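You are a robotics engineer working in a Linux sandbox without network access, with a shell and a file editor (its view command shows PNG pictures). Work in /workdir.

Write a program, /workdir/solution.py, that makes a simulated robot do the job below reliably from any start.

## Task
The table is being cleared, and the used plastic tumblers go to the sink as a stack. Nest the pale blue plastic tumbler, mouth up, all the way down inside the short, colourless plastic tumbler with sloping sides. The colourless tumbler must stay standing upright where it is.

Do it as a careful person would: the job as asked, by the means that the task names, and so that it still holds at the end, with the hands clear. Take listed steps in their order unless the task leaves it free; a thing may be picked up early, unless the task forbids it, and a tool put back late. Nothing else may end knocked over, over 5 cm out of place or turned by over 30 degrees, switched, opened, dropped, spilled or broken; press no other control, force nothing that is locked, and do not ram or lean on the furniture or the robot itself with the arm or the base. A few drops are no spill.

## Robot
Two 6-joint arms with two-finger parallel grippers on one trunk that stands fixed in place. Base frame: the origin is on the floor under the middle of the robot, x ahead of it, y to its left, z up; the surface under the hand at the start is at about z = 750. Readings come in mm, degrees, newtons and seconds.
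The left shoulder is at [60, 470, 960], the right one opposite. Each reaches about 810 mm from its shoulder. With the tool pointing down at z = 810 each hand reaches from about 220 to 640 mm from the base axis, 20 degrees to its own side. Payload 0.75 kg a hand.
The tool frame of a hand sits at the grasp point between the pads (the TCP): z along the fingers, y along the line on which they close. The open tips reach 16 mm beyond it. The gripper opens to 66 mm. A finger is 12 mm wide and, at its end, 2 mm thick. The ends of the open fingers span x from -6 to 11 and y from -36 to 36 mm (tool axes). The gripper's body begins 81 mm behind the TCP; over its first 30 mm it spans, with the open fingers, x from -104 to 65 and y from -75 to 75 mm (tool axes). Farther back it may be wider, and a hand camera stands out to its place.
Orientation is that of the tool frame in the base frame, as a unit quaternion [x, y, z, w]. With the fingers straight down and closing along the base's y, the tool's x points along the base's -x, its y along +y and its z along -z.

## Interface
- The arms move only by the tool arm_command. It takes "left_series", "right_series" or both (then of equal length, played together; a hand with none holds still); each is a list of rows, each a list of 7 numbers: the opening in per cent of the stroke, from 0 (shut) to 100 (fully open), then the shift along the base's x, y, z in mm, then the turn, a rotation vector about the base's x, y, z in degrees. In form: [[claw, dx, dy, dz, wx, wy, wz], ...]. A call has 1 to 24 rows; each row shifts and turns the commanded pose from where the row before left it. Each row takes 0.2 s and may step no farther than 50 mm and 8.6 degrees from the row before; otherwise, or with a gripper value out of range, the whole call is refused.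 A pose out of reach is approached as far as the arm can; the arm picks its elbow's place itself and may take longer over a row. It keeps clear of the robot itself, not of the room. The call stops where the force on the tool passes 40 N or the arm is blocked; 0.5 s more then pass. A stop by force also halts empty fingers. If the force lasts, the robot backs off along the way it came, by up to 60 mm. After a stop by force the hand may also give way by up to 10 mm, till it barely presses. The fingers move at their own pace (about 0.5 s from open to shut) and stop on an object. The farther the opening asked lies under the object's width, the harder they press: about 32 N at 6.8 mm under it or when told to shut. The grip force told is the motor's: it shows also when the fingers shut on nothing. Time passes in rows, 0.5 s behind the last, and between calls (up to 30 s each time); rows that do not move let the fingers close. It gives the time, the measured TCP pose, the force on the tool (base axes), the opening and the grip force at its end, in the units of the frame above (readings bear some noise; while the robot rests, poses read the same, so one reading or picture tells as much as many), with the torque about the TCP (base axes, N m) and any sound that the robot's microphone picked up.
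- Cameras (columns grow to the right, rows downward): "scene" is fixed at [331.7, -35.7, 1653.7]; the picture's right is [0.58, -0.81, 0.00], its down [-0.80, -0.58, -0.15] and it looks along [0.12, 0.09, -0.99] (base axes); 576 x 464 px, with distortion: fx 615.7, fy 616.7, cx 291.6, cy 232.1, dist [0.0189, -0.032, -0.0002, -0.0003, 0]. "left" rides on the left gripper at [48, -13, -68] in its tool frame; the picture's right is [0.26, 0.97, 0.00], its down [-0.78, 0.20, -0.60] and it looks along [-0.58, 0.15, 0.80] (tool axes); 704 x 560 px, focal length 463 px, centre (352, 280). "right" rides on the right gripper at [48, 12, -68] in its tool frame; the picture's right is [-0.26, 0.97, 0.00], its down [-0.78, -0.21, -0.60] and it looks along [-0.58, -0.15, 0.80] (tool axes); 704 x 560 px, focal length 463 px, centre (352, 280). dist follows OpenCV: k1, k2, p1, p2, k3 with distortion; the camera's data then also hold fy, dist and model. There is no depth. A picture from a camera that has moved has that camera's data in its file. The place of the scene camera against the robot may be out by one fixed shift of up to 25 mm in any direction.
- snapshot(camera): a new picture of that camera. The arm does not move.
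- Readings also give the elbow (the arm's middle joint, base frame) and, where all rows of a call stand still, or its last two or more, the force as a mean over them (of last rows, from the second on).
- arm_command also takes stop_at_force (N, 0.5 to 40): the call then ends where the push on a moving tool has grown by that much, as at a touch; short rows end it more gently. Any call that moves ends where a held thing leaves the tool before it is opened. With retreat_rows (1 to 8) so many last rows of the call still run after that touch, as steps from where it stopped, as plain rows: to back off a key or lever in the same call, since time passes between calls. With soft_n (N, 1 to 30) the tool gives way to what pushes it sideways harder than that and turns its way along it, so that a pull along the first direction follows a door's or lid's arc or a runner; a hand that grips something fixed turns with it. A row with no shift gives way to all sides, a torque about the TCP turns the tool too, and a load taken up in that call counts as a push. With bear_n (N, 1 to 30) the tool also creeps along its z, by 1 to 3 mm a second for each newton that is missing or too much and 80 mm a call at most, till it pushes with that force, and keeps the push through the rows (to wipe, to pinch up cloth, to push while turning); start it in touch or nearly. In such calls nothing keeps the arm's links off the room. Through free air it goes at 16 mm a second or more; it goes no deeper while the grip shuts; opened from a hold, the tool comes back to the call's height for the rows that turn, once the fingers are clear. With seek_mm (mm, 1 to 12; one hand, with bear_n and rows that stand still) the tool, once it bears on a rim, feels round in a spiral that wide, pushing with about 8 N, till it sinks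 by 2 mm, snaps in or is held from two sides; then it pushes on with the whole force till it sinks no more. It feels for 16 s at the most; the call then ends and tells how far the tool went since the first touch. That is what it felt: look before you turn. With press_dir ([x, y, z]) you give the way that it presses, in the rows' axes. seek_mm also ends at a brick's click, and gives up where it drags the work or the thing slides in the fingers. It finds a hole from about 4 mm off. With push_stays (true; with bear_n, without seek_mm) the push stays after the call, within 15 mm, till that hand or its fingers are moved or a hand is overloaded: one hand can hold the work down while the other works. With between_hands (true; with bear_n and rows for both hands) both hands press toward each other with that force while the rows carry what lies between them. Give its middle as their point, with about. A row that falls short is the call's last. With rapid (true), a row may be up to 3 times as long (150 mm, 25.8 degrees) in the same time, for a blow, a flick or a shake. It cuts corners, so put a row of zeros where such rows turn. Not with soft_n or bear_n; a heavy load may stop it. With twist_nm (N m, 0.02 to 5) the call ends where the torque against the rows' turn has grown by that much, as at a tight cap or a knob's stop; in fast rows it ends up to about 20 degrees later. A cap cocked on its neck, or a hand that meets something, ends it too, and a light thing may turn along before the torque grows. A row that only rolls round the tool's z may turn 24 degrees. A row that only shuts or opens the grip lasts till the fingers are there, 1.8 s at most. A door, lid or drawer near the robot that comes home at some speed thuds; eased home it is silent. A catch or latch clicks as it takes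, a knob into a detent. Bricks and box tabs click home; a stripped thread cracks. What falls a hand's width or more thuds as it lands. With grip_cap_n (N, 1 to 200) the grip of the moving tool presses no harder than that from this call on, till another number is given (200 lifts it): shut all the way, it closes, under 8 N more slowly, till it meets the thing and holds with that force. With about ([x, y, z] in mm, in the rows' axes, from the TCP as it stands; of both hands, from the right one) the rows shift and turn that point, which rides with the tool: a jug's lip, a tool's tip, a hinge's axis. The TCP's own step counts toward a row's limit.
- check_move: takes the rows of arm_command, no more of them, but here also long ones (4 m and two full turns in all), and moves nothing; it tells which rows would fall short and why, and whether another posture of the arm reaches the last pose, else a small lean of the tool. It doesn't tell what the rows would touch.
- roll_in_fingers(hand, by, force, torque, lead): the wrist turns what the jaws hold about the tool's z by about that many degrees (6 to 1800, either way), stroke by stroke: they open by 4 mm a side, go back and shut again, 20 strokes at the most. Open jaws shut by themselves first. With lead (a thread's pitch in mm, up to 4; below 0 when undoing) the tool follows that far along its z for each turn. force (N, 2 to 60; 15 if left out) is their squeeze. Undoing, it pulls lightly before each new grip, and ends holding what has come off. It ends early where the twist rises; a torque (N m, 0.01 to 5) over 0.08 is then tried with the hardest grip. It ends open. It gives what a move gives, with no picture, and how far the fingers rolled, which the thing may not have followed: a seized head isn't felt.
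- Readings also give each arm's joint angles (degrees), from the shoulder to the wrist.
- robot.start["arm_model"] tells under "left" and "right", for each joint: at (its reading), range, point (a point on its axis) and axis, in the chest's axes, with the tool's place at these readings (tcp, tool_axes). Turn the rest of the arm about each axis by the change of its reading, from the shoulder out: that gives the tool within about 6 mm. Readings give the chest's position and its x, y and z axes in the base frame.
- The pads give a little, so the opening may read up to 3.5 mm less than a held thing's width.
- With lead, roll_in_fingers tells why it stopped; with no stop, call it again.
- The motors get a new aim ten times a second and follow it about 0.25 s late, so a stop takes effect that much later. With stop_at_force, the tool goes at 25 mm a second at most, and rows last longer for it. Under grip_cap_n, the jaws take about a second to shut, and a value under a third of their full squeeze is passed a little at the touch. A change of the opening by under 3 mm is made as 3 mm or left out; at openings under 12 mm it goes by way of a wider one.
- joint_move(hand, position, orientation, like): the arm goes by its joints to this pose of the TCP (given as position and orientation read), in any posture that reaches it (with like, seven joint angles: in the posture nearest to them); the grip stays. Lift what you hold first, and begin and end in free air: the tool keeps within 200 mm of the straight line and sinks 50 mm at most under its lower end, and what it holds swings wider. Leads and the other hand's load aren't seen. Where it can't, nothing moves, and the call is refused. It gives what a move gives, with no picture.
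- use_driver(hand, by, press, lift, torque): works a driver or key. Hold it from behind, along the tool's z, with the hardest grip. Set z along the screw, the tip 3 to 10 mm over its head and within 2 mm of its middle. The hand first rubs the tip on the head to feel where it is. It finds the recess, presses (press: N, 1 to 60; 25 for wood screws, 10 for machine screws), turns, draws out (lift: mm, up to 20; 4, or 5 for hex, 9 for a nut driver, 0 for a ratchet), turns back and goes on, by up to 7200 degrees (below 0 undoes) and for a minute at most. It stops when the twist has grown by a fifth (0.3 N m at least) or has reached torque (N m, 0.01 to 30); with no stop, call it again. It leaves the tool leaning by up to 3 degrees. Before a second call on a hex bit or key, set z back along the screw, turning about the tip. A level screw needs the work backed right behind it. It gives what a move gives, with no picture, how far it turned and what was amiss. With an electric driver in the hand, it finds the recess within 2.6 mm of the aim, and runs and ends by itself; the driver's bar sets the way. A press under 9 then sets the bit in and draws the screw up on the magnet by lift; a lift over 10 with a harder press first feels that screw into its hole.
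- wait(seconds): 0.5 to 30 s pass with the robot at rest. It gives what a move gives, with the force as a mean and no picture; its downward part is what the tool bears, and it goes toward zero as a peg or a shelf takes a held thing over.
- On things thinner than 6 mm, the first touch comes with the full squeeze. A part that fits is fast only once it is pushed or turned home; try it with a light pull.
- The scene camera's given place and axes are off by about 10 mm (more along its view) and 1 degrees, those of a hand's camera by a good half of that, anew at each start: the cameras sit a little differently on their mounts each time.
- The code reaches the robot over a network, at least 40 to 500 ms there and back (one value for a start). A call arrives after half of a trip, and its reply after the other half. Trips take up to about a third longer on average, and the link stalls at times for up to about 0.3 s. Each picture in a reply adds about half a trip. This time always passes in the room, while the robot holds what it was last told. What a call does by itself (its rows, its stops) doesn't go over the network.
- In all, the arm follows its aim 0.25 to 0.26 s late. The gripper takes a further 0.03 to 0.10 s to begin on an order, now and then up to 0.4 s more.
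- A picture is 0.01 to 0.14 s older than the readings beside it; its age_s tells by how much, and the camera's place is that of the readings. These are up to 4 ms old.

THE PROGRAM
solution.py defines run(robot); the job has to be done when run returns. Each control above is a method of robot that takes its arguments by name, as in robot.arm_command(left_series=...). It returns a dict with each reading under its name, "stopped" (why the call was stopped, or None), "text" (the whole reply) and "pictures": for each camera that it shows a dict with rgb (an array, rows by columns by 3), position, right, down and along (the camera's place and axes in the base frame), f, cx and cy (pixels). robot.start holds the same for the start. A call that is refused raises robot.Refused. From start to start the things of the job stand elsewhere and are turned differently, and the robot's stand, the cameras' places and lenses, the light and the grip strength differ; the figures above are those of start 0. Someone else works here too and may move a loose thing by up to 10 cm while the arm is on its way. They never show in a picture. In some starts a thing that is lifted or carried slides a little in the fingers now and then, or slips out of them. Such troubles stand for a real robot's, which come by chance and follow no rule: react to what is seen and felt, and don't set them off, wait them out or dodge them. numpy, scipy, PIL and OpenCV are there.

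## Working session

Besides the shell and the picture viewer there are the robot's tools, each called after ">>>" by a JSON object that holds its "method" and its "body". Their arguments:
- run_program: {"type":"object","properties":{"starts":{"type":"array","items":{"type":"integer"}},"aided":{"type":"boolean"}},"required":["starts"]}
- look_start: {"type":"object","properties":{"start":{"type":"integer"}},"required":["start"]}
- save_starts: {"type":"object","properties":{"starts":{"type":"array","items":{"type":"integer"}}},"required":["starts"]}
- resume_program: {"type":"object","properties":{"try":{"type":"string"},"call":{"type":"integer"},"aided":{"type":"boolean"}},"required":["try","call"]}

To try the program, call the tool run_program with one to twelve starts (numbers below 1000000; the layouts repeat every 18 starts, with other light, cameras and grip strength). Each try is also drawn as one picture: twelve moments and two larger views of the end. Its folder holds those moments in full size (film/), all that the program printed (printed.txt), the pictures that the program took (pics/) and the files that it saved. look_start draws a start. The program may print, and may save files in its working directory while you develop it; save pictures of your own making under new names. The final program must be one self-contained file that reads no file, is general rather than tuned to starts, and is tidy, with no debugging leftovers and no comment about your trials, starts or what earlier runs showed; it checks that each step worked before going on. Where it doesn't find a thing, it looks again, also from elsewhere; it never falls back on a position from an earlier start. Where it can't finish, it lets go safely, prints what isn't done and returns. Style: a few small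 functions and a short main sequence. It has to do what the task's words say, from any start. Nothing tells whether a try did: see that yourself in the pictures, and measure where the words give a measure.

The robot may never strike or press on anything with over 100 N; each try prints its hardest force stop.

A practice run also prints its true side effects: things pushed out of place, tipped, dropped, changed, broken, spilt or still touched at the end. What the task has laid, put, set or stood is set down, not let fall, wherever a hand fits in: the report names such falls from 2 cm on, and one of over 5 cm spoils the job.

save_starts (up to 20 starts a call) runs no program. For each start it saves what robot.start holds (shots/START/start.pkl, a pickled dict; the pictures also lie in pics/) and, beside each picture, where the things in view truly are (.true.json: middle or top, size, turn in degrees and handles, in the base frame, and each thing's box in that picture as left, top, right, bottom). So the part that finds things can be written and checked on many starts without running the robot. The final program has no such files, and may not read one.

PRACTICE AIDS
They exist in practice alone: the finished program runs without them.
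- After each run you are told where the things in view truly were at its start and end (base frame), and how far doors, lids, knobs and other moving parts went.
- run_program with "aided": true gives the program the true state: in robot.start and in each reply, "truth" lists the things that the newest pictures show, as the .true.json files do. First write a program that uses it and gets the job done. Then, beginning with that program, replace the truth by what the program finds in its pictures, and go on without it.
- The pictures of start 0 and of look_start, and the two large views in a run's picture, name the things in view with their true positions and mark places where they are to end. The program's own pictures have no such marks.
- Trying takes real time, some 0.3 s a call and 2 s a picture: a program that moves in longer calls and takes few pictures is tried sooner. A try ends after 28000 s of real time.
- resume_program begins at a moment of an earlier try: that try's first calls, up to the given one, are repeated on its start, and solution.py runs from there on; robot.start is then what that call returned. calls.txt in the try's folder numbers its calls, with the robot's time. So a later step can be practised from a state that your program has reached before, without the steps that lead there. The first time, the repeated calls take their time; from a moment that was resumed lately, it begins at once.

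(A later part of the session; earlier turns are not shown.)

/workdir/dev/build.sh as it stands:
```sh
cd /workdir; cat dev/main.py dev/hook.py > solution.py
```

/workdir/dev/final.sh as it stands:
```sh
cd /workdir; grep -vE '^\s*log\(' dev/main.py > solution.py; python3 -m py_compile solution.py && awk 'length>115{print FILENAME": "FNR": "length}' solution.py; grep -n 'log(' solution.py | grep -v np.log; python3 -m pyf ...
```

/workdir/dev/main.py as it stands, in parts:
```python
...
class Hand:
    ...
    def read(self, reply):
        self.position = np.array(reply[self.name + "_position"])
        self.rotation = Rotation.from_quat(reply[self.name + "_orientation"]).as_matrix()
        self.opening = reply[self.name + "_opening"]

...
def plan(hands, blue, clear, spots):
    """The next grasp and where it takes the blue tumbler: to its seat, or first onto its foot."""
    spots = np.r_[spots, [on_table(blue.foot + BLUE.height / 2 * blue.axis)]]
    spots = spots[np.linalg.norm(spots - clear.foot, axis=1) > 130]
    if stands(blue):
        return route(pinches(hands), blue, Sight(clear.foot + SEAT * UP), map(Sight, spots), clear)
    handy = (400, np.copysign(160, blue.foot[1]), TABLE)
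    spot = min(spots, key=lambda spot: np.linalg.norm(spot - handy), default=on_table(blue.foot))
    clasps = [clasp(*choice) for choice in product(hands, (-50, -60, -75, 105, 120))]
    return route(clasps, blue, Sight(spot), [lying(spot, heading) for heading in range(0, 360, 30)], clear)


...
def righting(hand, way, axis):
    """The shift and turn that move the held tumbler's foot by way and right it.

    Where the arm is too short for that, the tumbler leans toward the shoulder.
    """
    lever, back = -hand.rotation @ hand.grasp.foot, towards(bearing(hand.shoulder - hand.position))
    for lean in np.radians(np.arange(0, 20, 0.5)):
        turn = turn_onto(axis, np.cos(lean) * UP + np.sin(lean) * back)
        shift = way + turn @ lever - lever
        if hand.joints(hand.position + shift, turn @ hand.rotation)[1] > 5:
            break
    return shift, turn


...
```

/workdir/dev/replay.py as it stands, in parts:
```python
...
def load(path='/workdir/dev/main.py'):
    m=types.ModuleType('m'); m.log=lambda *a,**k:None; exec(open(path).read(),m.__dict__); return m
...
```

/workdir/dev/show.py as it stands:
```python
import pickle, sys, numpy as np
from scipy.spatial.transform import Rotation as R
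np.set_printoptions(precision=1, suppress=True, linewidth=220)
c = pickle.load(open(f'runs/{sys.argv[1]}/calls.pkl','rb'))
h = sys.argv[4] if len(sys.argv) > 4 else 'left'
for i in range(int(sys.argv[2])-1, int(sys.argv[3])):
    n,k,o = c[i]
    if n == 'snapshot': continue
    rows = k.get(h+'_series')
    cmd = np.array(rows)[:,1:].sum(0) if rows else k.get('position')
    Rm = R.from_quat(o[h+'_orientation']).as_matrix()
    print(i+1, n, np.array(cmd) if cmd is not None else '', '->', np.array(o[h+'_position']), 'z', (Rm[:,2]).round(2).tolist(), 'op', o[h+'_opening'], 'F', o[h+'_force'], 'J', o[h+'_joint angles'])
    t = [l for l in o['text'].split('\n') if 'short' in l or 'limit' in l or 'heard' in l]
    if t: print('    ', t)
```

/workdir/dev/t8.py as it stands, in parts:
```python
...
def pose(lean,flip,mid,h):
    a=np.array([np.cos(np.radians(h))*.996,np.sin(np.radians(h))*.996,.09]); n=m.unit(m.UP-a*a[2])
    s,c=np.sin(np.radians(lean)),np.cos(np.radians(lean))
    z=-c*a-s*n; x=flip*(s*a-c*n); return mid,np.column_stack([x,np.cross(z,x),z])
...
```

```bash
cd /workdir && for r in 030_start38 031_start38; do echo == $r; grep -v " pick \| offset " runs/$r/log.txt | cut -c1-190; done; for r in 032_start53 033_start39 034_start49; do echo == $r; grep "grasp\|set\|REF\|SOUND\|STOP\|TROU" runs/$r/log.txt | grep -v offset | cut -c1-150; done; python3 dev/show.py 030_start38 13 26 right | cut -c1-230
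```

```text
== 030_start38
1@None plan [350.3 145.1 750.0] [549.8 -3.2 750.0] 0.79 0.79 
1@None grasp right 30 -1 [549.8 -3.2 782.0] [0.00 0.00 1.00] 
11@142.7 shut 5.8 [4.4 17.4 5.1] 
14@145.9 lifted 5.4 
16@149.2 carried 5.4 
18@None lower [-12.2 -7.4 119.5] [-2.7 1.6 57.2] 0.90 0.89 5.4 | T mid [-15.   -5.  120.5] tilt 3 0 s [558.0, 10.0]
20@None lower [6.3 8.3 115.1] [-3.7 -2.9 57.1] 0.92 0.88 5.0 | T mid [  3.    6.  116.5] tilt 5 0 s [558.0, 10.0]
21@154.8 STOPPED arm_command stopped in row 1 (right hand): the force on the tool passed its limit at 40 N (the readings are from after the stop); the commanded pose is now the measured one 
22@None lower [-3.2 -4.0 97.5] [-0.5 -0.5 57.3] 0.91 0.89 5.0 | T mid [-4.  -4.  99.5] tilt 1 0 s [558.0, 10.0]
24@None lower [1.8 0.7 105.1] [-1.9 -1.9 57.2] 0.90 0.88 5.0 | T mid [  0.   -1.  105.5] tilt 3 0 s [558.0, 10.0]
26@None lower [0.7 0.7 88.5] [-1.2 -0.6 57.3] 0.90 0.89 5.0 | T mid [-1.   0.  89.5] tilt 2 0 s [558.0, 10.0]
28@None lower [-1.8 1.0 71.7] [-0.5 -0.3 57.3] 0.86 0.89 5.0 | T mid [-3.   1.  72.5] tilt 1 0 s [558.0, 10.0]
30@None lower [-1.7 -0.1 51.8] [0.1 -0.1 57.3] 0.86 0.89 5.0 | T mid [-2.   1.  52.5] tilt 0 0 s [558.0, 10.0]
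32@None lower [0.9 2.0 36.8] [-0.1 -0.3 57.3] 0.83 0.89 5.0 | T mid [ 0.   0.  37.5] tilt 1 0 s [559.0, 12.0]
34@None sunk [85.0 85.0 71.7 51.8 36.8 31.8] | T mid [ 0.  -1.  32.5] tilt 1 0 s [559.0, 13.0]
37@None end [0.1 -0.7 31.5] 0.91 0.73 0.89 | T mid [ 0.  -1.  32.5] tilt 1 0 s [560.0, 13.0]
== 031_start38
1@None fallen [419.2 121.9 800.4] [-0.94 0.33 0.09] 0.76 0.27 
1@None plan [419.1 121.9 775.3] [549.8 -3.3 750.0] 14.6 14.6 
1@None grasp left 60 0 [369.8 139.2 750.0] [0.00 0.00 1.00] 
15@56.8 shut 54.4 [13.6 26.5 -1.6] 
17@59.8 lifted 54.0 
20@65.8 carried 51.5 
22@70.7 set [-1.8 0.4 -3.4] 50.8 
27@None plan [363.0 131.4 750.0] [549.8 -3.2 750.0] 2.1 2.1 
27@None grasp right 30 -1 [549.8 -3.2 782.0] [0.00 0.00 1.00] 
39@96.2 shut 7.2 [4.3 17.3 5.0] 
40@97.8 lifted 5.4 
43@101.7 carried 5.4 
45@None lower [-5.0 -7.7 114.5] [-6.6 -0.0 56.9] 0.92 0.88 5.4 | T mid [-12.   -7.  114.5] tilt 7 0 s [558.0, 10.0]
47@None lower [12.3 12.7 113.3] [-7.0 -6.0 56.6] 0.91 0.89 5.4 | T mid [  6.    7.  114.5] tilt 9 0 s [558.0, 10.0]
49@None lower [-6.4 -8.6 101.3] [-2.8 -2.2 57.2] 0.93 0.87 5.4 | T mid [-10.  -10.  101.5] tilt 4 0 s [558.0, 10.0]
51@None lower [-0.1 -1.8 121.3] [-4.6 -4.5 56.9] 0.87 0.87 5.4 | T mid [ -5.   -5.  121.5] tilt 6 0 s [558.0, 10.0]
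53@None lower [1.7 -0.1 110.8] [-4.6 -4.3 57.0] 0.93 0.88 5.4 | T mid [ -3.   -4.  111.5] tilt 6 0 s [558.0, 10.0]
55@None lower [0.9 0.9 100.9] [-4.4 -3.5 57.0] 0.87 0.90 5.4 | T mid [ -4.   -2.  101.5] tilt 6 0 s [558.0, 10.0]
57@None lower [-1.4 0.5 78.1] [-3.0 -2.3 57.2] 0.88 0.90 5.4 | T mid [-5.  -2.  78.5] tilt 4 0 s [558.0, 10.0]
59@None lower [-0.5 1.9 57.4] [-2.8 -2.4 57.2] 0.85 0.90 5.4 | T mid [-3.   0.  57.5] tilt 4 0 s [558.0, 10.0]
61@None lower [-0.8 0.5 40.5] [-1.9 -1.8 57.2] 0.82 0.90 5.4 | T mid [-3.  -1.  40.5] tilt 3 0 s [558.0, 10.0]
63@None sunk [85.0 85.0 78.1 57.4 40.5 32.3] | T mid [-1.  -2.  32.5] tilt 3 1 s [558.0, 11.0]
66@None end [0.3 -0.6 31.2] 1.4 0.72 0.86 | T mid [-1.  -1.  32.5] tilt 2 0 s [559.0, 12.0]
== 032_start53
1@None grasp right 120 0 [340.0 67.7 775.3] [0.00 1.00 0.09] 
20@65.5 set [-2.1 -0.6 -3.5] 57.1 
25@None grasp left 50 0 [342.4 118.4 750.0] [0.00 0.00 1.00] 
44@106.9 set [-0.38 0.85 0.68] 54.6 
49@None grasp right 30 -1 [396.1 -221.9 782.0] [0.00 0.00 1.00] 
== 033_start39
1@None grasp left 75 0 [321.7 123.0 775.3] [0.86 0.50 0.09] 
24@77.8 set [1.4 -1.5 -0.7] 55.3 
29@None grasp left 50 0 [364.3 146.2 750.0] [0.00 0.00 1.00] 
48@122.3 set [1.6 -1.9 8.8] 55.8 
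53@None grasp left 20 -1 [312.5 -47.6 782.0] [0.00 0.00 1.00] 
== 034_start49
1@None grasp left 75 0 [410.4 96.9 775.3] [0.50 0.86 0.09] 
18@59.4 set [-0.6 -0.1 -2.0] 55.6 
23@None grasp left 50 0 [435.2 144.7 750.0] [0.00 0.00 1.00] 
40@97.2 set [-0.70 -0.16 0.47] 54.6 
45@None grasp left 20 -1 [341.6 5.3 782.0] [0.00 0.00 1.00] 
13 arm_command [-1.1 -2.9 16.8 -0.8  0.5  0.3] -> [374.3 141.6 951.8] z [0.3, 0.43, -0.85] op 5.4 F [2.1, 4.4, -1.6] J [64.2, 62.1, 0.0, 13.6, -5.0, 72.9, -158.8]
     ['right hand out of reach, approached as far as the arm can: row 1 (row 1: the arm is stretched; short by 9.0 mm and 1.0 degrees)']
14 arm_command [ 0.  -3.  17.  -0.5  0.2 -0.2] -> [371.8 137.1 950.9] z [0.29, 0.41, -0.86] op 5.4 F [-3.0, -4.8, -5.0] J [64.2, 61.1, 0.0, 15.4, -4.9, 73.6, -158.9]
     ['right hand out of reach, approached as far as the arm can: row 1 (row 1: the arm is stretched; short by 9.0 mm and 0.0 degrees)']
15 arm_command [ 194.8 -152.1   17.9   -1.9   -1.6  -21.2] -> [550.1  -5.  990.6] z [0.45, 0.29, -0.85] op 5.4 F [-12.2, -11.5, -2.6] J [45.5, 56.9, 0.0, 16.6, -7.2, 75.0, -158.8]
     ['right hand out of reach, approached as far as the arm can: row 9 (row 9: the arm is stretched; short by 16.0 mm and 1.0 degrees)']
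16 arm_command [ 16.5 -10.  -21.8  -1.7   1.4  -1.7] -> [554.2 -11.4 975.1] z [0.43, 0.26, -0.86] op 5.4 F [-10.1, -9.8, -0.8] J [44.9, 58.8, 0.0, 15.1, -7.2, 76.5, -159.0]
     ['right hand out of reach, approached as far as the arm can: row 1 (row 1: the arm is stretched; short by 20.0 mm and 2.0 degrees)']
17 joint_move [ 524.8  181.1 1002. ] -> [555.3 -10.7 972.1] z [0.43, 0.26, -0.86] op 5.4 F [3.5, 3.0, 1.4] J [44.9, 60.1, 0.0, 13.2, -7.1, 77.1, -159.2]
19 arm_command [10.9 -0.5  2.8  5.  -0.9  0.3] -> [566.2 -10.  950.8] z [0.43, 0.31, -0.85] op 5.0 F [23.2, 22.7, 1.5] J [43.4, 56.5, 0.0, 24.9, -4.3, 67.1, -159.1]
21 arm_command [-4.  -6.9 -2.3 -0.9  1.5  0. ] -> [563.2 -17.  945.6] z [0.41, 0.3, -0.86] op 5.0 F [20.7, 18.3, 4.9] J [42.9, 54.2, 0.0, 30.0, -3.5, 65.6, -159.5]
     ['stopped in row 1 (right hand): the force on the tool passed its limit at 40 N (the readings are from after the stop); the commanded pose is now the measured one']
23 arm_command [ 2.9  3.8 -6.1  0.1 -0.2 -0. ] -> [566.9 -14.  954. ] z [0.42, 0.31, -0.85] op 5.0 F [-18.9, -18.5, -3.4] J [42.9, 55.4, 0.0, 26.3, -3.5, 66.9, -159.4]
25 arm_command [ -0.6   0.7 -19.6  -0.9   0.7  -0. ] -> [566.4 -12.5 938.1] z [0.41, 0.3, -0.86] op 5.0 F [6.2, 5.7, 6.6] J [43.2, 56.1, 0.0, 27.8, -4.0, 65.5, -159.1]
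```

```bash
cd /workdir && python3 - <<'EOF'
import sys, pickle, glob, numpy as np
np.set_printoptions(precision=0, suppress=True, linewidth=200)
src = open('/workdir/dev/main.py').read()
g = {'log': lambda *a, **k: None}; exec(src, g)
c = pickle.load(open('/workdir/runs/029_start53/calls.pkl','rb'))
class Rb: start = c[0][2]
h = g['Hand'](Rb, 'left')
h.read(c[92][2]); print(c[92][2]['text'][:900])
print((h.position + g['GRIPPER'] @ h.rotation.T).T, h.position - 199.7*h.rotation[:,2], c[92][2]['left_elbow'])
# nearest that gripper points got to the body in other runs
pts=[]
for f in glob.glob('runs/02[2-9]*/calls.pkl'):
    for n,k,o in pickle.load(open(f,'rb')):
        if 'left_position' not in o: continue
        for nm in ('left','right'):
            h.name=nm; h.read(o)
            P = h.position + g['GRIPPER'] @ h.rotation.T
            d = np.maximum(P[:,0]-200, P[:,2]-880); i=d.argmin()
            pts.append((d[i], f.split('/')[1], P[i]))
pts.sort(key=lambda p:p[0]); seen=set()
for p in pts:
    if p[1] not in seen and len(seen)<14: seen.add(p[1]); print(round(p[0]), p[1], p[2])
EOF
```

```text
clock: 151.5
left_position: [328.1, -27.7, 803.4]
left_orientation: [0.924, -0.247, 0.287, 0.054]
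left_force: [-6.2, 14.4, 4.7]
left_ft_torque: [0.21, 0.06, 0.31]
left_opening: 65.9
left_finger_force: 0.0
left_joint angles: [69.6, 40.5, 0.0, 86.5, -42.7, 34.9, -108.6]
left_elbow: [144.0, 244.9, 1150.1]
right_position: [321.3, -379.5, 1084.3]
right_orientation: [-0.004, 1.0, -0.003, -0.009]
right_force: [-1.1, -1.5, -2.1]
right_ft_torque: [0.1, -0.13, 0.03]
right_opening: 65.9
right_finger_force: 0.0
right_joint angles: [19.1, -14.8, 0.0, 101.2, 0.0, 94.7, 18.7]
right_elbow: [41.9, -476.0, 1265.1]
left joints allow a turn about the tool's z of: [60.0, -280.0]
chest position: [0.1, -0.0, 960.0]
chest axes: [[1.0, 0.0, 0.0], [0.0, 1.0, 0.0], [0.0, 0.0, 1.0]]
stops so far: 1, the hardest at 40 N
stopped in row 7 (left hand): the force on the tool passed its limit at 40 N (the readings are fr
[[ 233.  194.  295.  222.  259.  370.  297.  208.  169.  271.  198.  234.  346.  272.  341.  317.  328.  284.]
 [  71.    1.   74.  -57.    9.   30. -101.   83.   13.   86.  -45.   21.   41.  -89.   -6.  -49.   23.  -55.]
 [ 814.  811.  851.  845.  848.  910.  904.  855.  852.  892.  886.  889.  951.  944.  786.  784.  825.  821.]] [228.  21. 969.] [144.0, 244.9, 1150.1]
-43 027_start47 [139.  43. 837.]
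-37 029_start32 [157.  96. 843.]
-35 029_start53 [151. -15. 845.]
-34 029_start39 [166. 111. 844.]
-23 027_start49 [ 177. -140.  784.]
-21 029_start45 [172.  53. 859.]
-19 023_start212 [179. 294. 861.]
-13 029_start48 [187.  52. 827.]
-8 027_start44 [192. 104. 844.]
-2 029_start38 [198. 128. 849.]
-1 022_start204 [185. 175. 879.]
-1 029_start42 [192. 176. 879.]
2 022_start207 [202. 254. 880.]
15 027_start51 [215. -52. 876.]
```

```bash
cd /workdir && sed -i 's/turn @ hand.rotation)\[1\] > 5:/turn @ hand.rotation)[1] > 8:/' dev/main.py && cat > dev/cover.py <<'EOF'
import sys, pickle, numpy as np
from itertools import product
np.set_printoptions(precision=0, suppress=True, linewidth=200)
src = open('/workdir/dev/main.py').read()
g = {'log': lambda *a, **k: None}; exec(src, g)
c = pickle.load(open('/workdir/runs/029_start53/calls.pkl','rb'))
class Rb: start = c[0][2]
hands = [g['Hand'](Rb, n) for n in ('left','right')]
S = g['Sight']; clear = S(np.array([469.,-52,750]))
blue = g['lying'](np.array([537.,64,750]), -40)
for h in hands:
    print(h.name, {l: round(g['best_heading'](g['clasp'](h,l), blue, clear)[0]) for l in (-40,-50,-60,-75,-90,-105,-120,-135,50,60,75,90,105,120,135)})
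rng = np.random.default_rng(0)
sets = {'now': (-50,-60,-75,105,120), '+-105,-120': (-50,-60,-75,105,120,-105,-120), '+60,75': (-50,-60,-75,105,120,60,75), 'all': (-50,-60,-75,-105,-120,60,75,105,120), '+135':(-50,-60,-75,105,120,135)}
cnt = dict.fromkeys(sets, 0); N=0
while N < 300:
    cl = S(np.array([rng.uniform(270,560), rng.uniform(-200,50), 750])); m = np.array([rng.uniform(250,560), rng.uniform(-100,280), 750])
    if np.linalg.norm(m-cl.foot) < 100: continue
    N += 1; b = g['lying'](m, rng.uniform(0,360))
    e = {l: max(g['best_heading'](g['clasp'](h,l), b, cl)[0] for h in hands) for l in (-50,-60,-75,-105,-120,60,75,105,120,135)}
    for k,v in sets.items(): cnt[k] += max(e[l] for l in v) > -5
print(cnt, N)
EOF
python3 dev/cover.py
```

```text
left {-40: -93, -50: -78, -60: -62, -75: -35, -90: -15, -105: 6, -120: 10, -135: -57, 50: -78, 60: -62, 75: -35, 90: -15, 105: -10, 120: -9, 135: -57}
right {-40: -61, -50: -59, -60: -59, -75: -58, -90: -57, -105: -57, -120: -56, -135: -59, 50: -59, 60: -59, 75: -58, 90: -57, 105: -57, 120: -56, 135: -59}
{'now': np.int64(279), '+-105,-120': np.int64(284), '+60,75': np.int64(286), 'all': np.int64(291), '+135': np.int64(279)} 300
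```

```bash
cd /workdir && sed -i 's/product(hands, (-50, -60, -75, 105, 120))/product(hands, (-50, -60, -75, -120, 60, 105, 120))/' dev/main.py && grep -n "clasps = " dev/main.py && sh dev/build.sh
```

```text
555:    clasps = [clasp(*choice) for choice in product(hands, (-50, -60, -75, -120, 60, 105, 120))]
```

>>> {"method": "resume_program", "body": {"try": "029_start33", "call": 20, "aided": true}}

```text
start 33: the program ran to its end; ended at 161 s after 48 calls; force stops 0; side effects: beaker tipped; picture: runs/035_start33/film.png
truly, at the start (base frame, mm): blue plastic tumbler middle [439.0, 159.0, 803.0], turned 176.0 degrees; short plastic tumbler middle [465.0, -65.0, 793.0], turned -64.0 degrees; rice crumb middle [507.0, -232.0, 753.0], turned 120.0 degrees; rice crumb middle [512.0, -276.0, 753.0], turned -90.0 degrees; rice crumb middle [540.0, -252.0, 753.0], turned -20.0 degrees; rice crumb middle [500.0, -298.0, 753.0], turned 50.0 degrees; rice crumb middle [572.0, -264.0, 753.0], turned -170.0 degrees; dish rag middle [619.0, 214.0, 753.0], its own corners [[520.0, 320.0, 754.0], [602.0, 72.0, 754.0], [712.0, 109.0, 755.0], [634.0, 354.0, 753.0]], 99% lying open
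truly, at the end (base frame, mm): blue plastic tumbler middle [532.0, 50.0, 780.0], turned -127.0 degrees; short plastic tumbler middle [465.0, -65.0, 793.0], turned -64.0 degrees; rice crumb middle [500.0, -298.0, 753.0], turned 50.0 degrees; rice crumb middle [512.0, -276.0, 753.0], turned -90.0 degrees; rice crumb middle [507.0, -232.0, 753.0], turned 120.0 degrees; rice crumb middle [540.0, -252.0, 753.0], turned -20.0 degrees; rice crumb middle [572.0, -264.0, 753.0], turned -170.0 degrees
Trouble: the blue tumbler is not where it was seen.
Trouble: the blue tumbler is not where it was seen.
Trouble: the blue tumbler is not where it was seen.
Trouble: the blue tumbler is not where it was seen.
Trouble: the blue tumbler is not where it was seen.
Trouble: the blue tumbler is not where it was seen.
Trouble: the blue tumbler is not where it was seen.
Trouble: the blue tumbler is not where it was seen.
Not done: the blue tumbler is not seen to sit all the way down in the colourless one.
```

```bash
cd /workdir && head -24 runs/035_start33/log.txt | cut -c1-170; ls runs/035_start33/pics | head -12
```

```text
1@None fallen [497.4 97.5 792.1] [0.76 -0.64 0.10] 0.71 0.35 
1@None plan [497.4 97.5 775.3] [469.3 -52.3 750.0] -inf 9.8 
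1@None grasp left 120 0 [327.7 160.0 775.3] [1.00 0.00 0.09] 
3@None offset left [-2.0 0.3 -2.2] 
4@None TROUBLE the blue tumbler is not where it was seen 
7@None fallen [497.2 97.7 793.3] [0.76 -0.64 0.10] 0.74 0.35 
7@None plan [497.2 97.7 775.3] [469.4 -52.2 750.0] -inf 7.2 
7@None grasp left 120 0 [327.7 160.0 775.3] [1.00 0.00 0.09] 
9@None offset left [-2.6 -0.0 -1.6] 
10@None TROUBLE the blue tumbler is not where it was seen 
13@None fallen [497.4 97.5 791.7] [0.76 -0.64 0.10] 0.73 0.35 
13@None plan [497.4 97.5 775.3] [469.4 -52.1 750.0] -inf -0.21 
13@None grasp left 120 0 [327.7 160.0 775.3] [1.00 0.00 0.09] 
15@None offset left [-2.0 -0.5 -2.2] 
16@None TROUBLE the blue tumbler is not where it was seen 
19@None fallen [497.3 97.6 792.6] [0.76 -0.64 0.10] 0.73 0.35 
19@None plan [497.3 97.6 775.3] [469.4 -52.2 750.0] -inf -12.7 
19@None grasp left 120 0 [327.7 160.0 775.3] [1.00 0.00 0.09] 
21@None offset left [-2.0 -0.0 -1.9] 
22@None TROUBLE the blue tumbler is not where it was seen 
25@None fallen [497.3 97.7 793.0] [0.76 -0.64 0.10] 0.72 0.35 
25@None plan [497.3 97.7 775.3] [469.4 -52.2 750.0] -inf -30.2 
25@None grasp left 120 0 [327.7 160.0 775.3] [1.00 0.00 0.09] 
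27@None offset left [-2.6 0.3 -1.6] 
027_scene.json
027_scene.png
030_left.json
030_left.png
031_left.json
031_left.png
035_scene.json
035_scene.png
038_left.json
038_left.png
039_left.json
039_left.png
```

View /workdir/runs/035_start33/pics/031_left.png

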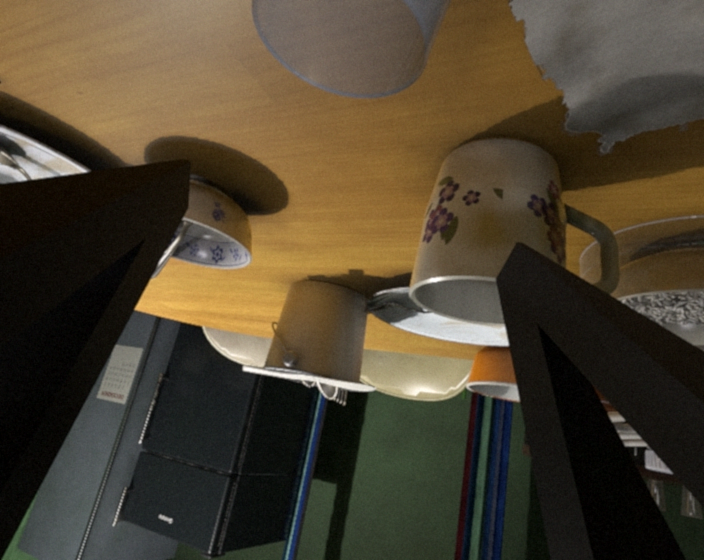

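```bash
cd /workdir && sed -i 's/product(hands, (-50, -60, -75, -120, 60, 105, 120))/product(hands, (-50, -60, -75, 105, 120))/' dev/main.py && sh dev/final.sh; diff dev/final_b.py solution.py; python3 -c "print([(s, s%18) for s in (7002,7003,7004,7005,7006,7007,7008,7009,7010,7011,7012,7013)])"
```

```text
solution.py: 135: 118
solution.py: 430: 119
solution.py: 511: 117
solution.py: 639: 117
solution.py: 759: 116
844 solution.py
29a30,31
> WRIST = 199.7          # from the wrist to the grasp point
> ASTRAY = 45.0          # a hand that ends this far from its aim has not got there
352a355
>         self.home = np.array([320.0, 380.0 * self.side, 1090.0]), np.diag([-1.0, 1.0, -1.0])
415c418
<         x, y, z = (position - 199.7 * rotation[..., 2] - self.shoulder).T
---
>         x, y, z = (position - WRIST * rotation[..., 2] - self.shoulder).T
427c430
<         """Roughly the degrees left to a joint limit or singular posture; wind is the last joint's sign."""
---
>         """Roughly the degrees left to a joint limit, a singular posture or the body; wind is the last joint's sign."""
429a433
>         x, _, z = (position - WRIST * rotation[..., 2]).T
431c435,436
<                        120 - pitch, 170 - abs(spin), wind * spin if wind else 90 + 0 * spin], axis=0)
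---
>                        120 - pitch, 170 - abs(spin), wind * spin if wind else 90 + 0 * spin,
>                        np.maximum(x - 190, z - 925)], axis=0)
449,451c454,455
<         place = np.array([320.0, 380.0 * self.side, 1090.0])
<         if np.linalg.norm(place - self.position) > 50:
<             self.swing(place, np.diag([-1.0, 1.0, -1.0]))
---
>         if np.linalg.norm(self.home[0] - self.position) > 50:
>             self.swing(*self.home)
490a495,499
> def way_out(grasp, rotation):
>     """How the opened fingers draw back: up out of the mouth, or from around the body the way that they lie."""
>     return 90 * (UP if grasp.wind else -rotation[..., 2])
> 
> 
492c501
<     """The ease and heading that suit best from place up to the carrying height, sparing the other tumbler."""
---
>     """The ease and heading that suit best at place, above it and on the way out, sparing the other tumbler."""
498c507,508
<     ease = np.min([hand.ease(positions + rise * UP, rotations, grasp.wind) for rise in (0, lift)], axis=0)
---
>     ways = 0, lift * UP, way_out(grasp, rotations)
>     ease = np.min([hand.ease(positions + way, rotations, grasp.wind) for way in ways], axis=0)
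535a546
>     spots = np.r_[spots, [on_table(blue.foot + BLUE.height / 2 * blue.axis)]]
628c639
<     """Lift the held tumbler and carry it to above this pose. A clasped one turns far, so it goes by the joints."""
---
>     """Lift the held tumbler and carry it to above this pose. A clasped one turns far, so the wrist unwinds first."""
633,634c644,645
<         with suppress(Trouble):
<             hand.swing(above, rotation)
---
>         hand.swing(*hand.home)
>         hand.swing(above, rotation)
637a649,650
>     if np.linalg.norm(above - hand.position) > ASTRAY:
>         raise Trouble("the blue tumbler was not brought above its place")
641d653
<     """Open and draw back: up out of the mouth, or from around the body the way that the fingers lie."""
643c655
<     hand.shift(90 * (UP if hand.grasp.wind else -hand.rotation[:, 2]), pace=15)
---
>     hand.shift(way_out(hand.grasp, hand.rotation), pace=15)
649c661
<     try:
---
>     with suppress(Trouble):   # it may touch down early
652,653c664,666
<     finally:
<         let_go(hand)
---
>     if np.linalg.norm(position - hand.position) > ASTRAY:
>         raise Trouble("the blue tumbler did not get down to the table")
>     let_go(hand)
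684,687c697,703
<     """The shift and turn that move the held tumbler's foot by way and right it as far as the arm reaches."""
<     tilt, lever = Rotation.from_matrix(turn_onto(axis, UP)).as_rotvec(), -hand.rotation @ hand.grasp.foot
<     for share in np.linspace(1, 0, 11):
<         turn = Rotation.from_rotvec(share * tilt).as_matrix()
---
>     """The shift and turn that move the held tumbler's foot by way and right it.
> 
>     Where the arm is too short for that, the tumbler leans toward the shoulder.
>     """
>     lever, back = -hand.rotation @ hand.grasp.foot, towards(bearing(hand.shoulder - hand.position))
>     for lean in np.radians(np.arange(0, 20, 0.5)):
>         turn = turn_onto(axis, np.cos(lean) * UP + np.sin(lean) * back)
689c705
<         if hand.joints(hand.position + shift, turn @ hand.rotation)[1] > 4:
---
>         if hand.joints(hand.position + shift, turn @ hand.rotation)[1] > 8:
[(7002, 0), (7003, 1), (7004, 2), (7005, 3), (7006, 4), (7007, 5), (7008, 6), (7009, 7), (7010, 8), (7011, 9), (7012, 10), (7013, 11)]
```

```bash
cd /workdir && python3 - <<'EOF'
s = open('dev/main.py').read()
s = s.replace('''"""Roughly the degrees left to a joint limit, a singular posture or the body; wind is the last joint's sign."""''',
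 '''"""Roughly the margin to a joint limit, a singular posture or the body; wind is the last joint's sign."""''')
s = s.replace('''"""Lift the held tumbler and carry it to above this pose. A clasped one turns far, so the wrist unwinds first."""''',
 '''"""Lift the held tumbler and carry it to above this pose; a clasped one by way of home, to unwind the wrist."""''')
open('dev/main.py','w').write(s)
EOF
sh dev/final.sh; cp solution.py dev/final_c.py
```

```text
solution.py: 135: 118
solution.py: 511: 117
solution.py: 759: 116
844 solution.py
```

>>> {"method": "run_program", "body": {"starts": [7002,7003,7004,7005,7006,7007,7008,7009,7010,7011,7012,7013]}}

```text
start 7002: the program ran to its end; ended at 104 s after 64 calls; force stops 0; side effects: none; picture: runs/036_start7002/film.png
truly, at the start (base frame, mm): blue plastic tumbler middle [510.0, 181.0, 803.0], turned -12.0 degrees; short plastic tumbler middle [543.0, -73.0, 793.0], turned 19.0 degrees; dish rag middle [719.0, 214.0, 753.0], its own corners [[620.0, 320.0, 754.0], [702.0, 72.0, 754.0], [812.0, 109.0, 755.0], [734.0, 354.0, 753.0]], 99% lying open
truly, at the end (base frame, mm): blue plastic tumbler middle [542.0, -73.0, 835.0], turned -48.0 degrees; short plastic tumbler middle [541.0, -73.0, 793.0], turned 19.0 degrees; rice crumb middle [600.0, -298.0, 753.0], turned 50.0 degrees
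Done: the blue tumbler sits all the way down in the colourless one.

start 7003: the program ran to its end; ended at 45 s after 39 calls; force stops 0; side effects: none; picture: runs/036_start7003/film.png
truly, at the start (base frame, mm): blue plastic tumbler middle [417.0, 146.0, 803.0], turned -169.0 degrees; short plastic tumbler middle [355.0, -50.0, 793.0], turned -179.0 degrees; rice crumb middle [557.0, -182.0, 753.0], turned 120.0 degrees; rice crumb middle [562.0, -226.0, 753.0], turned -90.0 degrees; rice crumb middle [550.0, -248.0, 753.0], turned 50.0 degrees; rice crumb middle [590.0, -202.0, 753.0], turned -20.0 degrees; rice crumb middle [622.0, -214.0, 753.0], turned -170.0 degrees
truly, at the end (base frame, mm): blue plastic tumbler middle [356.0, -50.0, 835.0], turned 176.0 degrees; short plastic tumbler middle [356.0, -50.0, 793.0], turned -179.0 degrees; rice crumb middle [550.0, -248.0, 753.0], turned 50.0 degrees; rice crumb middle [562.0, -226.0, 753.0], turned -90.0 degrees; rice crumb middle [557.0, -182.0, 753.0], turned 120.0 degrees
Done: the blue tumbler sits all the way down in the colourless one.

start 7004: the program ran to its end; ended at 53 s after 44 calls; force stops 0; side effects: none; picture: runs/036_start7004/film.png
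truly, at the start (base frame, mm): blue plastic tumbler middle [393.0, 159.0, 803.0], turned 131.0 degrees; short plastic tumbler middle [558.0, 10.0, 793.0], turned 5.0 degrees; rice crumb middle [607.0, -132.0, 753.0], turned 120.0 degrees; rice crumb middle [600.0, -198.0, 753.0], turned 50.0 degrees; rice crumb middle [612.0, -176.0, 753.0], turned -90.0 degrees
truly, at the end (base frame, mm): blue plastic tumbler middle [559.0, 11.0, 835.0], turned 115.0 degrees; short plastic tumbler middle [560.0, 11.0, 793.0], turned 5.0 degrees
Done: the blue tumbler sits all the way down in the colourless one.

start 7005: the program ran to its end; ended at 76 s after 47 calls; force stops 0; side effects: none; picture: runs/036_start7005/film.png
truly, at the start (base frame, mm): blue plastic tumbler middle [411.0, 166.0, 803.0], turned -56.0 degrees; short plastic tumbler middle [320.0, -45.0, 793.0], turned -178.0 degrees; rice crumb middle [507.0, -232.0, 753.0], turned 120.0 degrees; rice crumb middle [512.0, -276.0, 753.0], turned -90.0 degrees; dish rag middle [619.0, 214.0, 753.0], its own corners [[520.0, 320.0, 754.0], [602.0, 72.0, 754.0], [712.0, 109.0, 755.0], [634.0, 354.0, 753.0]], 99% lying open; rice crumb middle [540.0, -252.0, 753.0], turned -20.0 degrees; rice crumb middle [572.0, -264.0, 753.0], turned -170.0 degrees; flower mug middle [734.0, 64.0, 798.0], turned 73.0 degrees
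truly, at the end (base frame, mm): blue plastic tumbler middle [318.0, -46.0, 835.0], turned -81.0 degrees; short plastic tumbler middle [318.0, -46.0, 793.0], turned -179.0 degrees; rice crumb middle [500.0, -298.0, 753.0], turned 50.0 degrees; rice crumb middle [512.0, -276.0, 753.0], turned -90.0 degrees; rice crumb middle [507.0, -232.0, 753.0], turned 120.0 degrees; rice crumb middle [540.0, -252.0, 753.0], turned -20.0 degrees; rice crumb middle [572.0, -264.0, 753.0], turned -170.0 degrees
Done: the blue tumbler sits all the way down in the colourless one.

start 7006: the program ran to its end; ended at 80 s after 62 calls; force stops 0; side effects: none; picture: runs/036_start7006/film.png
truly, at the start (base frame, mm): blue plastic tumbler middle [450.0, 86.0, 803.0], turned -68.0 degrees; short plastic tumbler middle [268.0, -171.0, 793.0], turned -80.0 degrees; dish rag middle [619.0, 214.0, 753.0], its own corners [[520.0, 320.0, 754.0], [602.0, 72.0, 754.0], [712.0, 109.0, 755.0], [634.0, 354.0, 753.0]], 99% lying open; rice crumb middle [507.0, -232.0, 753.0], turned 120.0 degrees; rice crumb middle [500.0, -298.0, 753.0], turned 50.0 degrees; flower mug middle [734.0, 64.0, 798.0], turned 73.0 degrees; rice crumb middle [512.0, -276.0, 753.0], turned -90.0 degrees
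truly, at the end (base frame, mm): blue plastic tumbler middle [269.0, -170.0, 835.0], turned -82.0 degrees; short plastic tumbler middle [269.0, -170.0, 793.0], turned -82.0 degrees; rice crumb middle [500.0, -298.0, 753.0], turned 50.0 degrees; rice crumb middle [512.0, -276.0, 753.0], turned -90.0 degrees; rice crumb middle [507.0, -232.0, 753.0], turned 120.0 degrees; rice crumb middle [540.0, -252.0, 753.0], turned -20.0 degrees; rice crumb middle [572.0, -264.0, 753.0], turned -170.0 degrees
Done: the blue tumbler sits all the way down in the colourless one.

start 7007: the program ran to its end; ended at 72 s after 47 calls; force stops 0; side effects: none; picture: runs/036_start7007/film.png
truly, at the start (base frame, mm): blue plastic tumbler middle [427.0, 51.0, 803.0], turned -108.0 degrees; short plastic tumbler middle [384.0, -155.0, 793.0], turned -66.0 degrees; rice crumb middle [550.0, -248.0, 753.0], turned 50.0 degrees; rice crumb middle [562.0, -226.0, 753.0], turned -90.0 degrees; rice crumb middle [557.0, -182.0, 753.0], turned 120.0 degrees; rice crumb middle [590.0, -202.0, 753.0], turned -20.0 degrees; rice crumb middle [622.0, -214.0, 753.0], turned -170.0 degrees
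truly, at the end (base frame, mm): blue plastic tumbler middle [384.0, -154.0, 835.0], turned -124.0 degrees; short plastic tumbler middle [383.0, -154.0, 793.0], turned -66.0 degrees; rice crumb middle [562.0, -226.0, 753.0], turned -90.0 degrees; rice crumb middle [557.0, -182.0, 753.0], turned 120.0 degrees
Done: the blue tumbler sits all the way down in the colourless one.

start 7008: the program ran to its end; ended at 51 s after 41 calls; force stops 0; side effects: none; picture: runs/036_start7008/film.png
truly, at the start (base frame, mm): blue plastic tumbler middle [246.0, 44.0, 803.0], turned 94.0 degrees; short plastic tumbler middle [434.0, 26.0, 793.0], turned 171.0 degrees; dish rag middle [619.0, 264.0, 753.0], its own corners [[520.0, 370.0, 754.0], [602.0, 122.0, 754.0], [712.0, 159.0, 755.0], [634.0, 404.0, 753.0]], 99% lying open; rice crumb middle [507.0, -182.0, 753.0], turned 120.0 degrees; rice crumb middle [512.0, -226.0, 753.0], turned -90.0 degrees; flower mug middle [734.0, 114.0, 798.0], turned 73.0 degrees; rice crumb middle [500.0, -248.0, 753.0], turned 50.0 degrees; rice crumb middle [540.0, -202.0, 753.0], turned -20.0 degrees
truly, at the end (base frame, mm): blue plastic tumbler middle [433.0, 26.0, 835.0], turned 111.0 degrees; short plastic tumbler middle [433.0, 26.0, 793.0], turned 172.0 degrees; rice crumb middle [500.0, -248.0, 753.0], turned 50.0 degrees; rice crumb middle [572.0, -214.0, 753.0], turned -170.0 degrees
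Done: the blue tumbler sits all the way down in the colourless one.

start 7009: the program ran to its end; ended at 55 s after 40 calls; force stops 0; side effects: none; picture: runs/036_start7009/film.png
truly, at the start (base frame, mm): blue plastic tumbler middle [382.0, 50.0, 803.0], turned -135.0 degrees; short plastic tumbler middle [321.0, -245.0, 793.0], turned 49.0 degrees; rice crumb middle [557.0, -232.0, 753.0], turned 120.0 degrees; rice crumb middle [550.0, -298.0, 753.0], turned 50.0 degrees; rice crumb middle [562.0, -276.0, 753.0], turned -90.0 degrees; rice crumb middle [590.0, -252.0, 753.0], turned -20.0 degrees
truly, at the end (base frame, mm): blue plastic tumbler middle [321.0, -244.0, 835.0], turned -153.0 degrees; short plastic tumbler middle [321.0, -244.0, 793.0], turned 49.0 degrees; rice crumb middle [550.0, -298.0, 753.0], turned 50.0 degrees; rice crumb middle [562.0, -276.0, 753.0], turned -90.0 degrees; rice crumb middle [557.0, -232.0, 753.0], turned 120.0 degrees; rice crumb middle [590.0, -252.0, 753.0], turned -20.0 degrees
Done: the blue tumbler sits all the way down in the colourless one.

start 7010: the program ran to its end; ended at 83 s after 65 calls; force stops 0; side effects: none; picture: runs/036_start7010/film.png
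truly, at the start (base frame, mm): blue plastic tumbler middle [383.0, 222.0, 803.0], turned 51.0 degrees; short plastic tumbler middle [354.0, -140.0, 793.0], turned -178.0 degrees; rice crumb middle [607.0, -182.0, 753.0], turned 120.0 degrees; rice crumb middle [612.0, -226.0, 753.0], turned -90.0 degrees; rice crumb middle [600.0, -248.0, 753.0], turned 50.0 degrees; rice crumb middle [640.0, -202.0, 753.0], turned -20.0 degrees; rice crumb middle [672.0, -214.0, 753.0], turned -170.0 degrees
truly, at the end (base frame, mm): blue plastic tumbler middle [354.0, -138.0, 835.0], turned 35.0 degrees; short plastic tumbler middle [354.0, -138.0, 793.0], turned -178.0 degrees; rice crumb middle [600.0, -248.0, 753.0], turned 50.0 degrees
Done: the blue tumbler sits all the way down in the colourless one.

start 7011: the program ran to its end; ended at 53 s after 37 calls; force stops 0; side effects: none; picture: runs/036_start7011/film.png
truly, at the start (base frame, mm): blue plastic tumbler middle [278.0, 130.0, 803.0], turned -117.0 degrees; short plastic tumbler middle [280.0, -112.0, 793.0], turned 73.0 degrees; dish rag middle [619.0, 264.0, 753.0], its own corners [[520.0, 370.0, 754.0], [602.0, 122.0, 754.0], [712.0, 159.0, 755.0], [634.0, 404.0, 753.0]], 99% lying open; rice crumb middle [507.0, -182.0, 753.0], turned 120.0 degrees; rice crumb middle [512.0, -226.0, 753.0], turned -90.0 degrees; rice crumb middle [500.0, -248.0, 753.0], turned 50.0 degrees; rice crumb middle [540.0, -202.0, 753.0], turned -20.0 degrees
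truly, at the end (base frame, mm): blue plastic tumbler middle [279.0, -113.0, 835.0], turned -128.0 degrees; short plastic tumbler middle [279.0, -113.0, 793.0], turned 72.0 degrees; rice crumb middle [500.0, -248.0, 753.0], turned 50.0 degrees; rice crumb middle [512.0, -226.0, 753.0], turned -90.0 degrees; rice crumb middle [507.0, -182.0, 753.0], turned 120.0 degrees; rice crumb middle [540.0, -202.0, 753.0], turned -20.0 degrees
Done: the blue tumbler sits all the way down in the colourless one.

start 7012: the program ran to its end; ended at 84 s after 60 calls; force stops 0; side effects: none; picture: runs/036_start7012/film.png
truly, at the start (base frame, mm): blue plastic tumbler middle [550.0, 90.0, 803.0], turned -145.0 degrees; short plastic tumbler middle [419.0, -188.0, 793.0], turned -105.0 degrees; rice crumb middle [607.0, -232.0, 753.0], turned 120.0 degrees; rice crumb middle [600.0, -298.0, 753.0], turned 50.0 degrees; rice crumb middle [612.0, -276.0, 753.0], turned -90.0 degrees
truly, at the end (base frame, mm): blue plastic tumbler middle [419.0, -188.0, 835.0], turned -180.0 degrees; short plastic tumbler middle [419.0, -187.0, 793.0], turned -106.0 degrees; rice crumb middle [600.0, -298.0, 753.0], turned 50.0 degrees
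Done: the blue tumbler sits all the way down in the colourless one.

start 7013: the program ran to its end; ended at 67 s after 43 calls; force stops 0; side effects: none; picture: runs/036_start7013/film.png
truly, at the start (base frame, mm): blue plastic tumbler middle [340.0, 79.0, 803.0], turned -17.0 degrees; short plastic tumbler middle [308.0, -131.0, 793.0], turned 130.0 degrees; rice crumb middle [557.0, -182.0, 753.0], turned 120.0 degrees; rice crumb middle [550.0, -248.0, 753.0], turned 50.0 degrees; rice crumb middle [562.0, -226.0, 753.0], turned -90.0 degrees; rice crumb middle [590.0, -202.0, 753.0], turned -20.0 degrees
truly, at the end (base frame, mm): blue plastic tumbler middle [307.0, -130.0, 835.0], turned -26.0 degrees; short plastic tumbler middle [307.0, -130.0, 793.0], turned 131.0 degrees; rice crumb middle [550.0, -248.0, 753.0], turned 50.0 degrees; rice crumb middle [562.0, -226.0, 753.0], turned -90.0 degrees; rice crumb middle [557.0, -182.0, 753.0], turned 120.0 degrees
Done: the blue tumbler sits all the way down in the colourless one.
```

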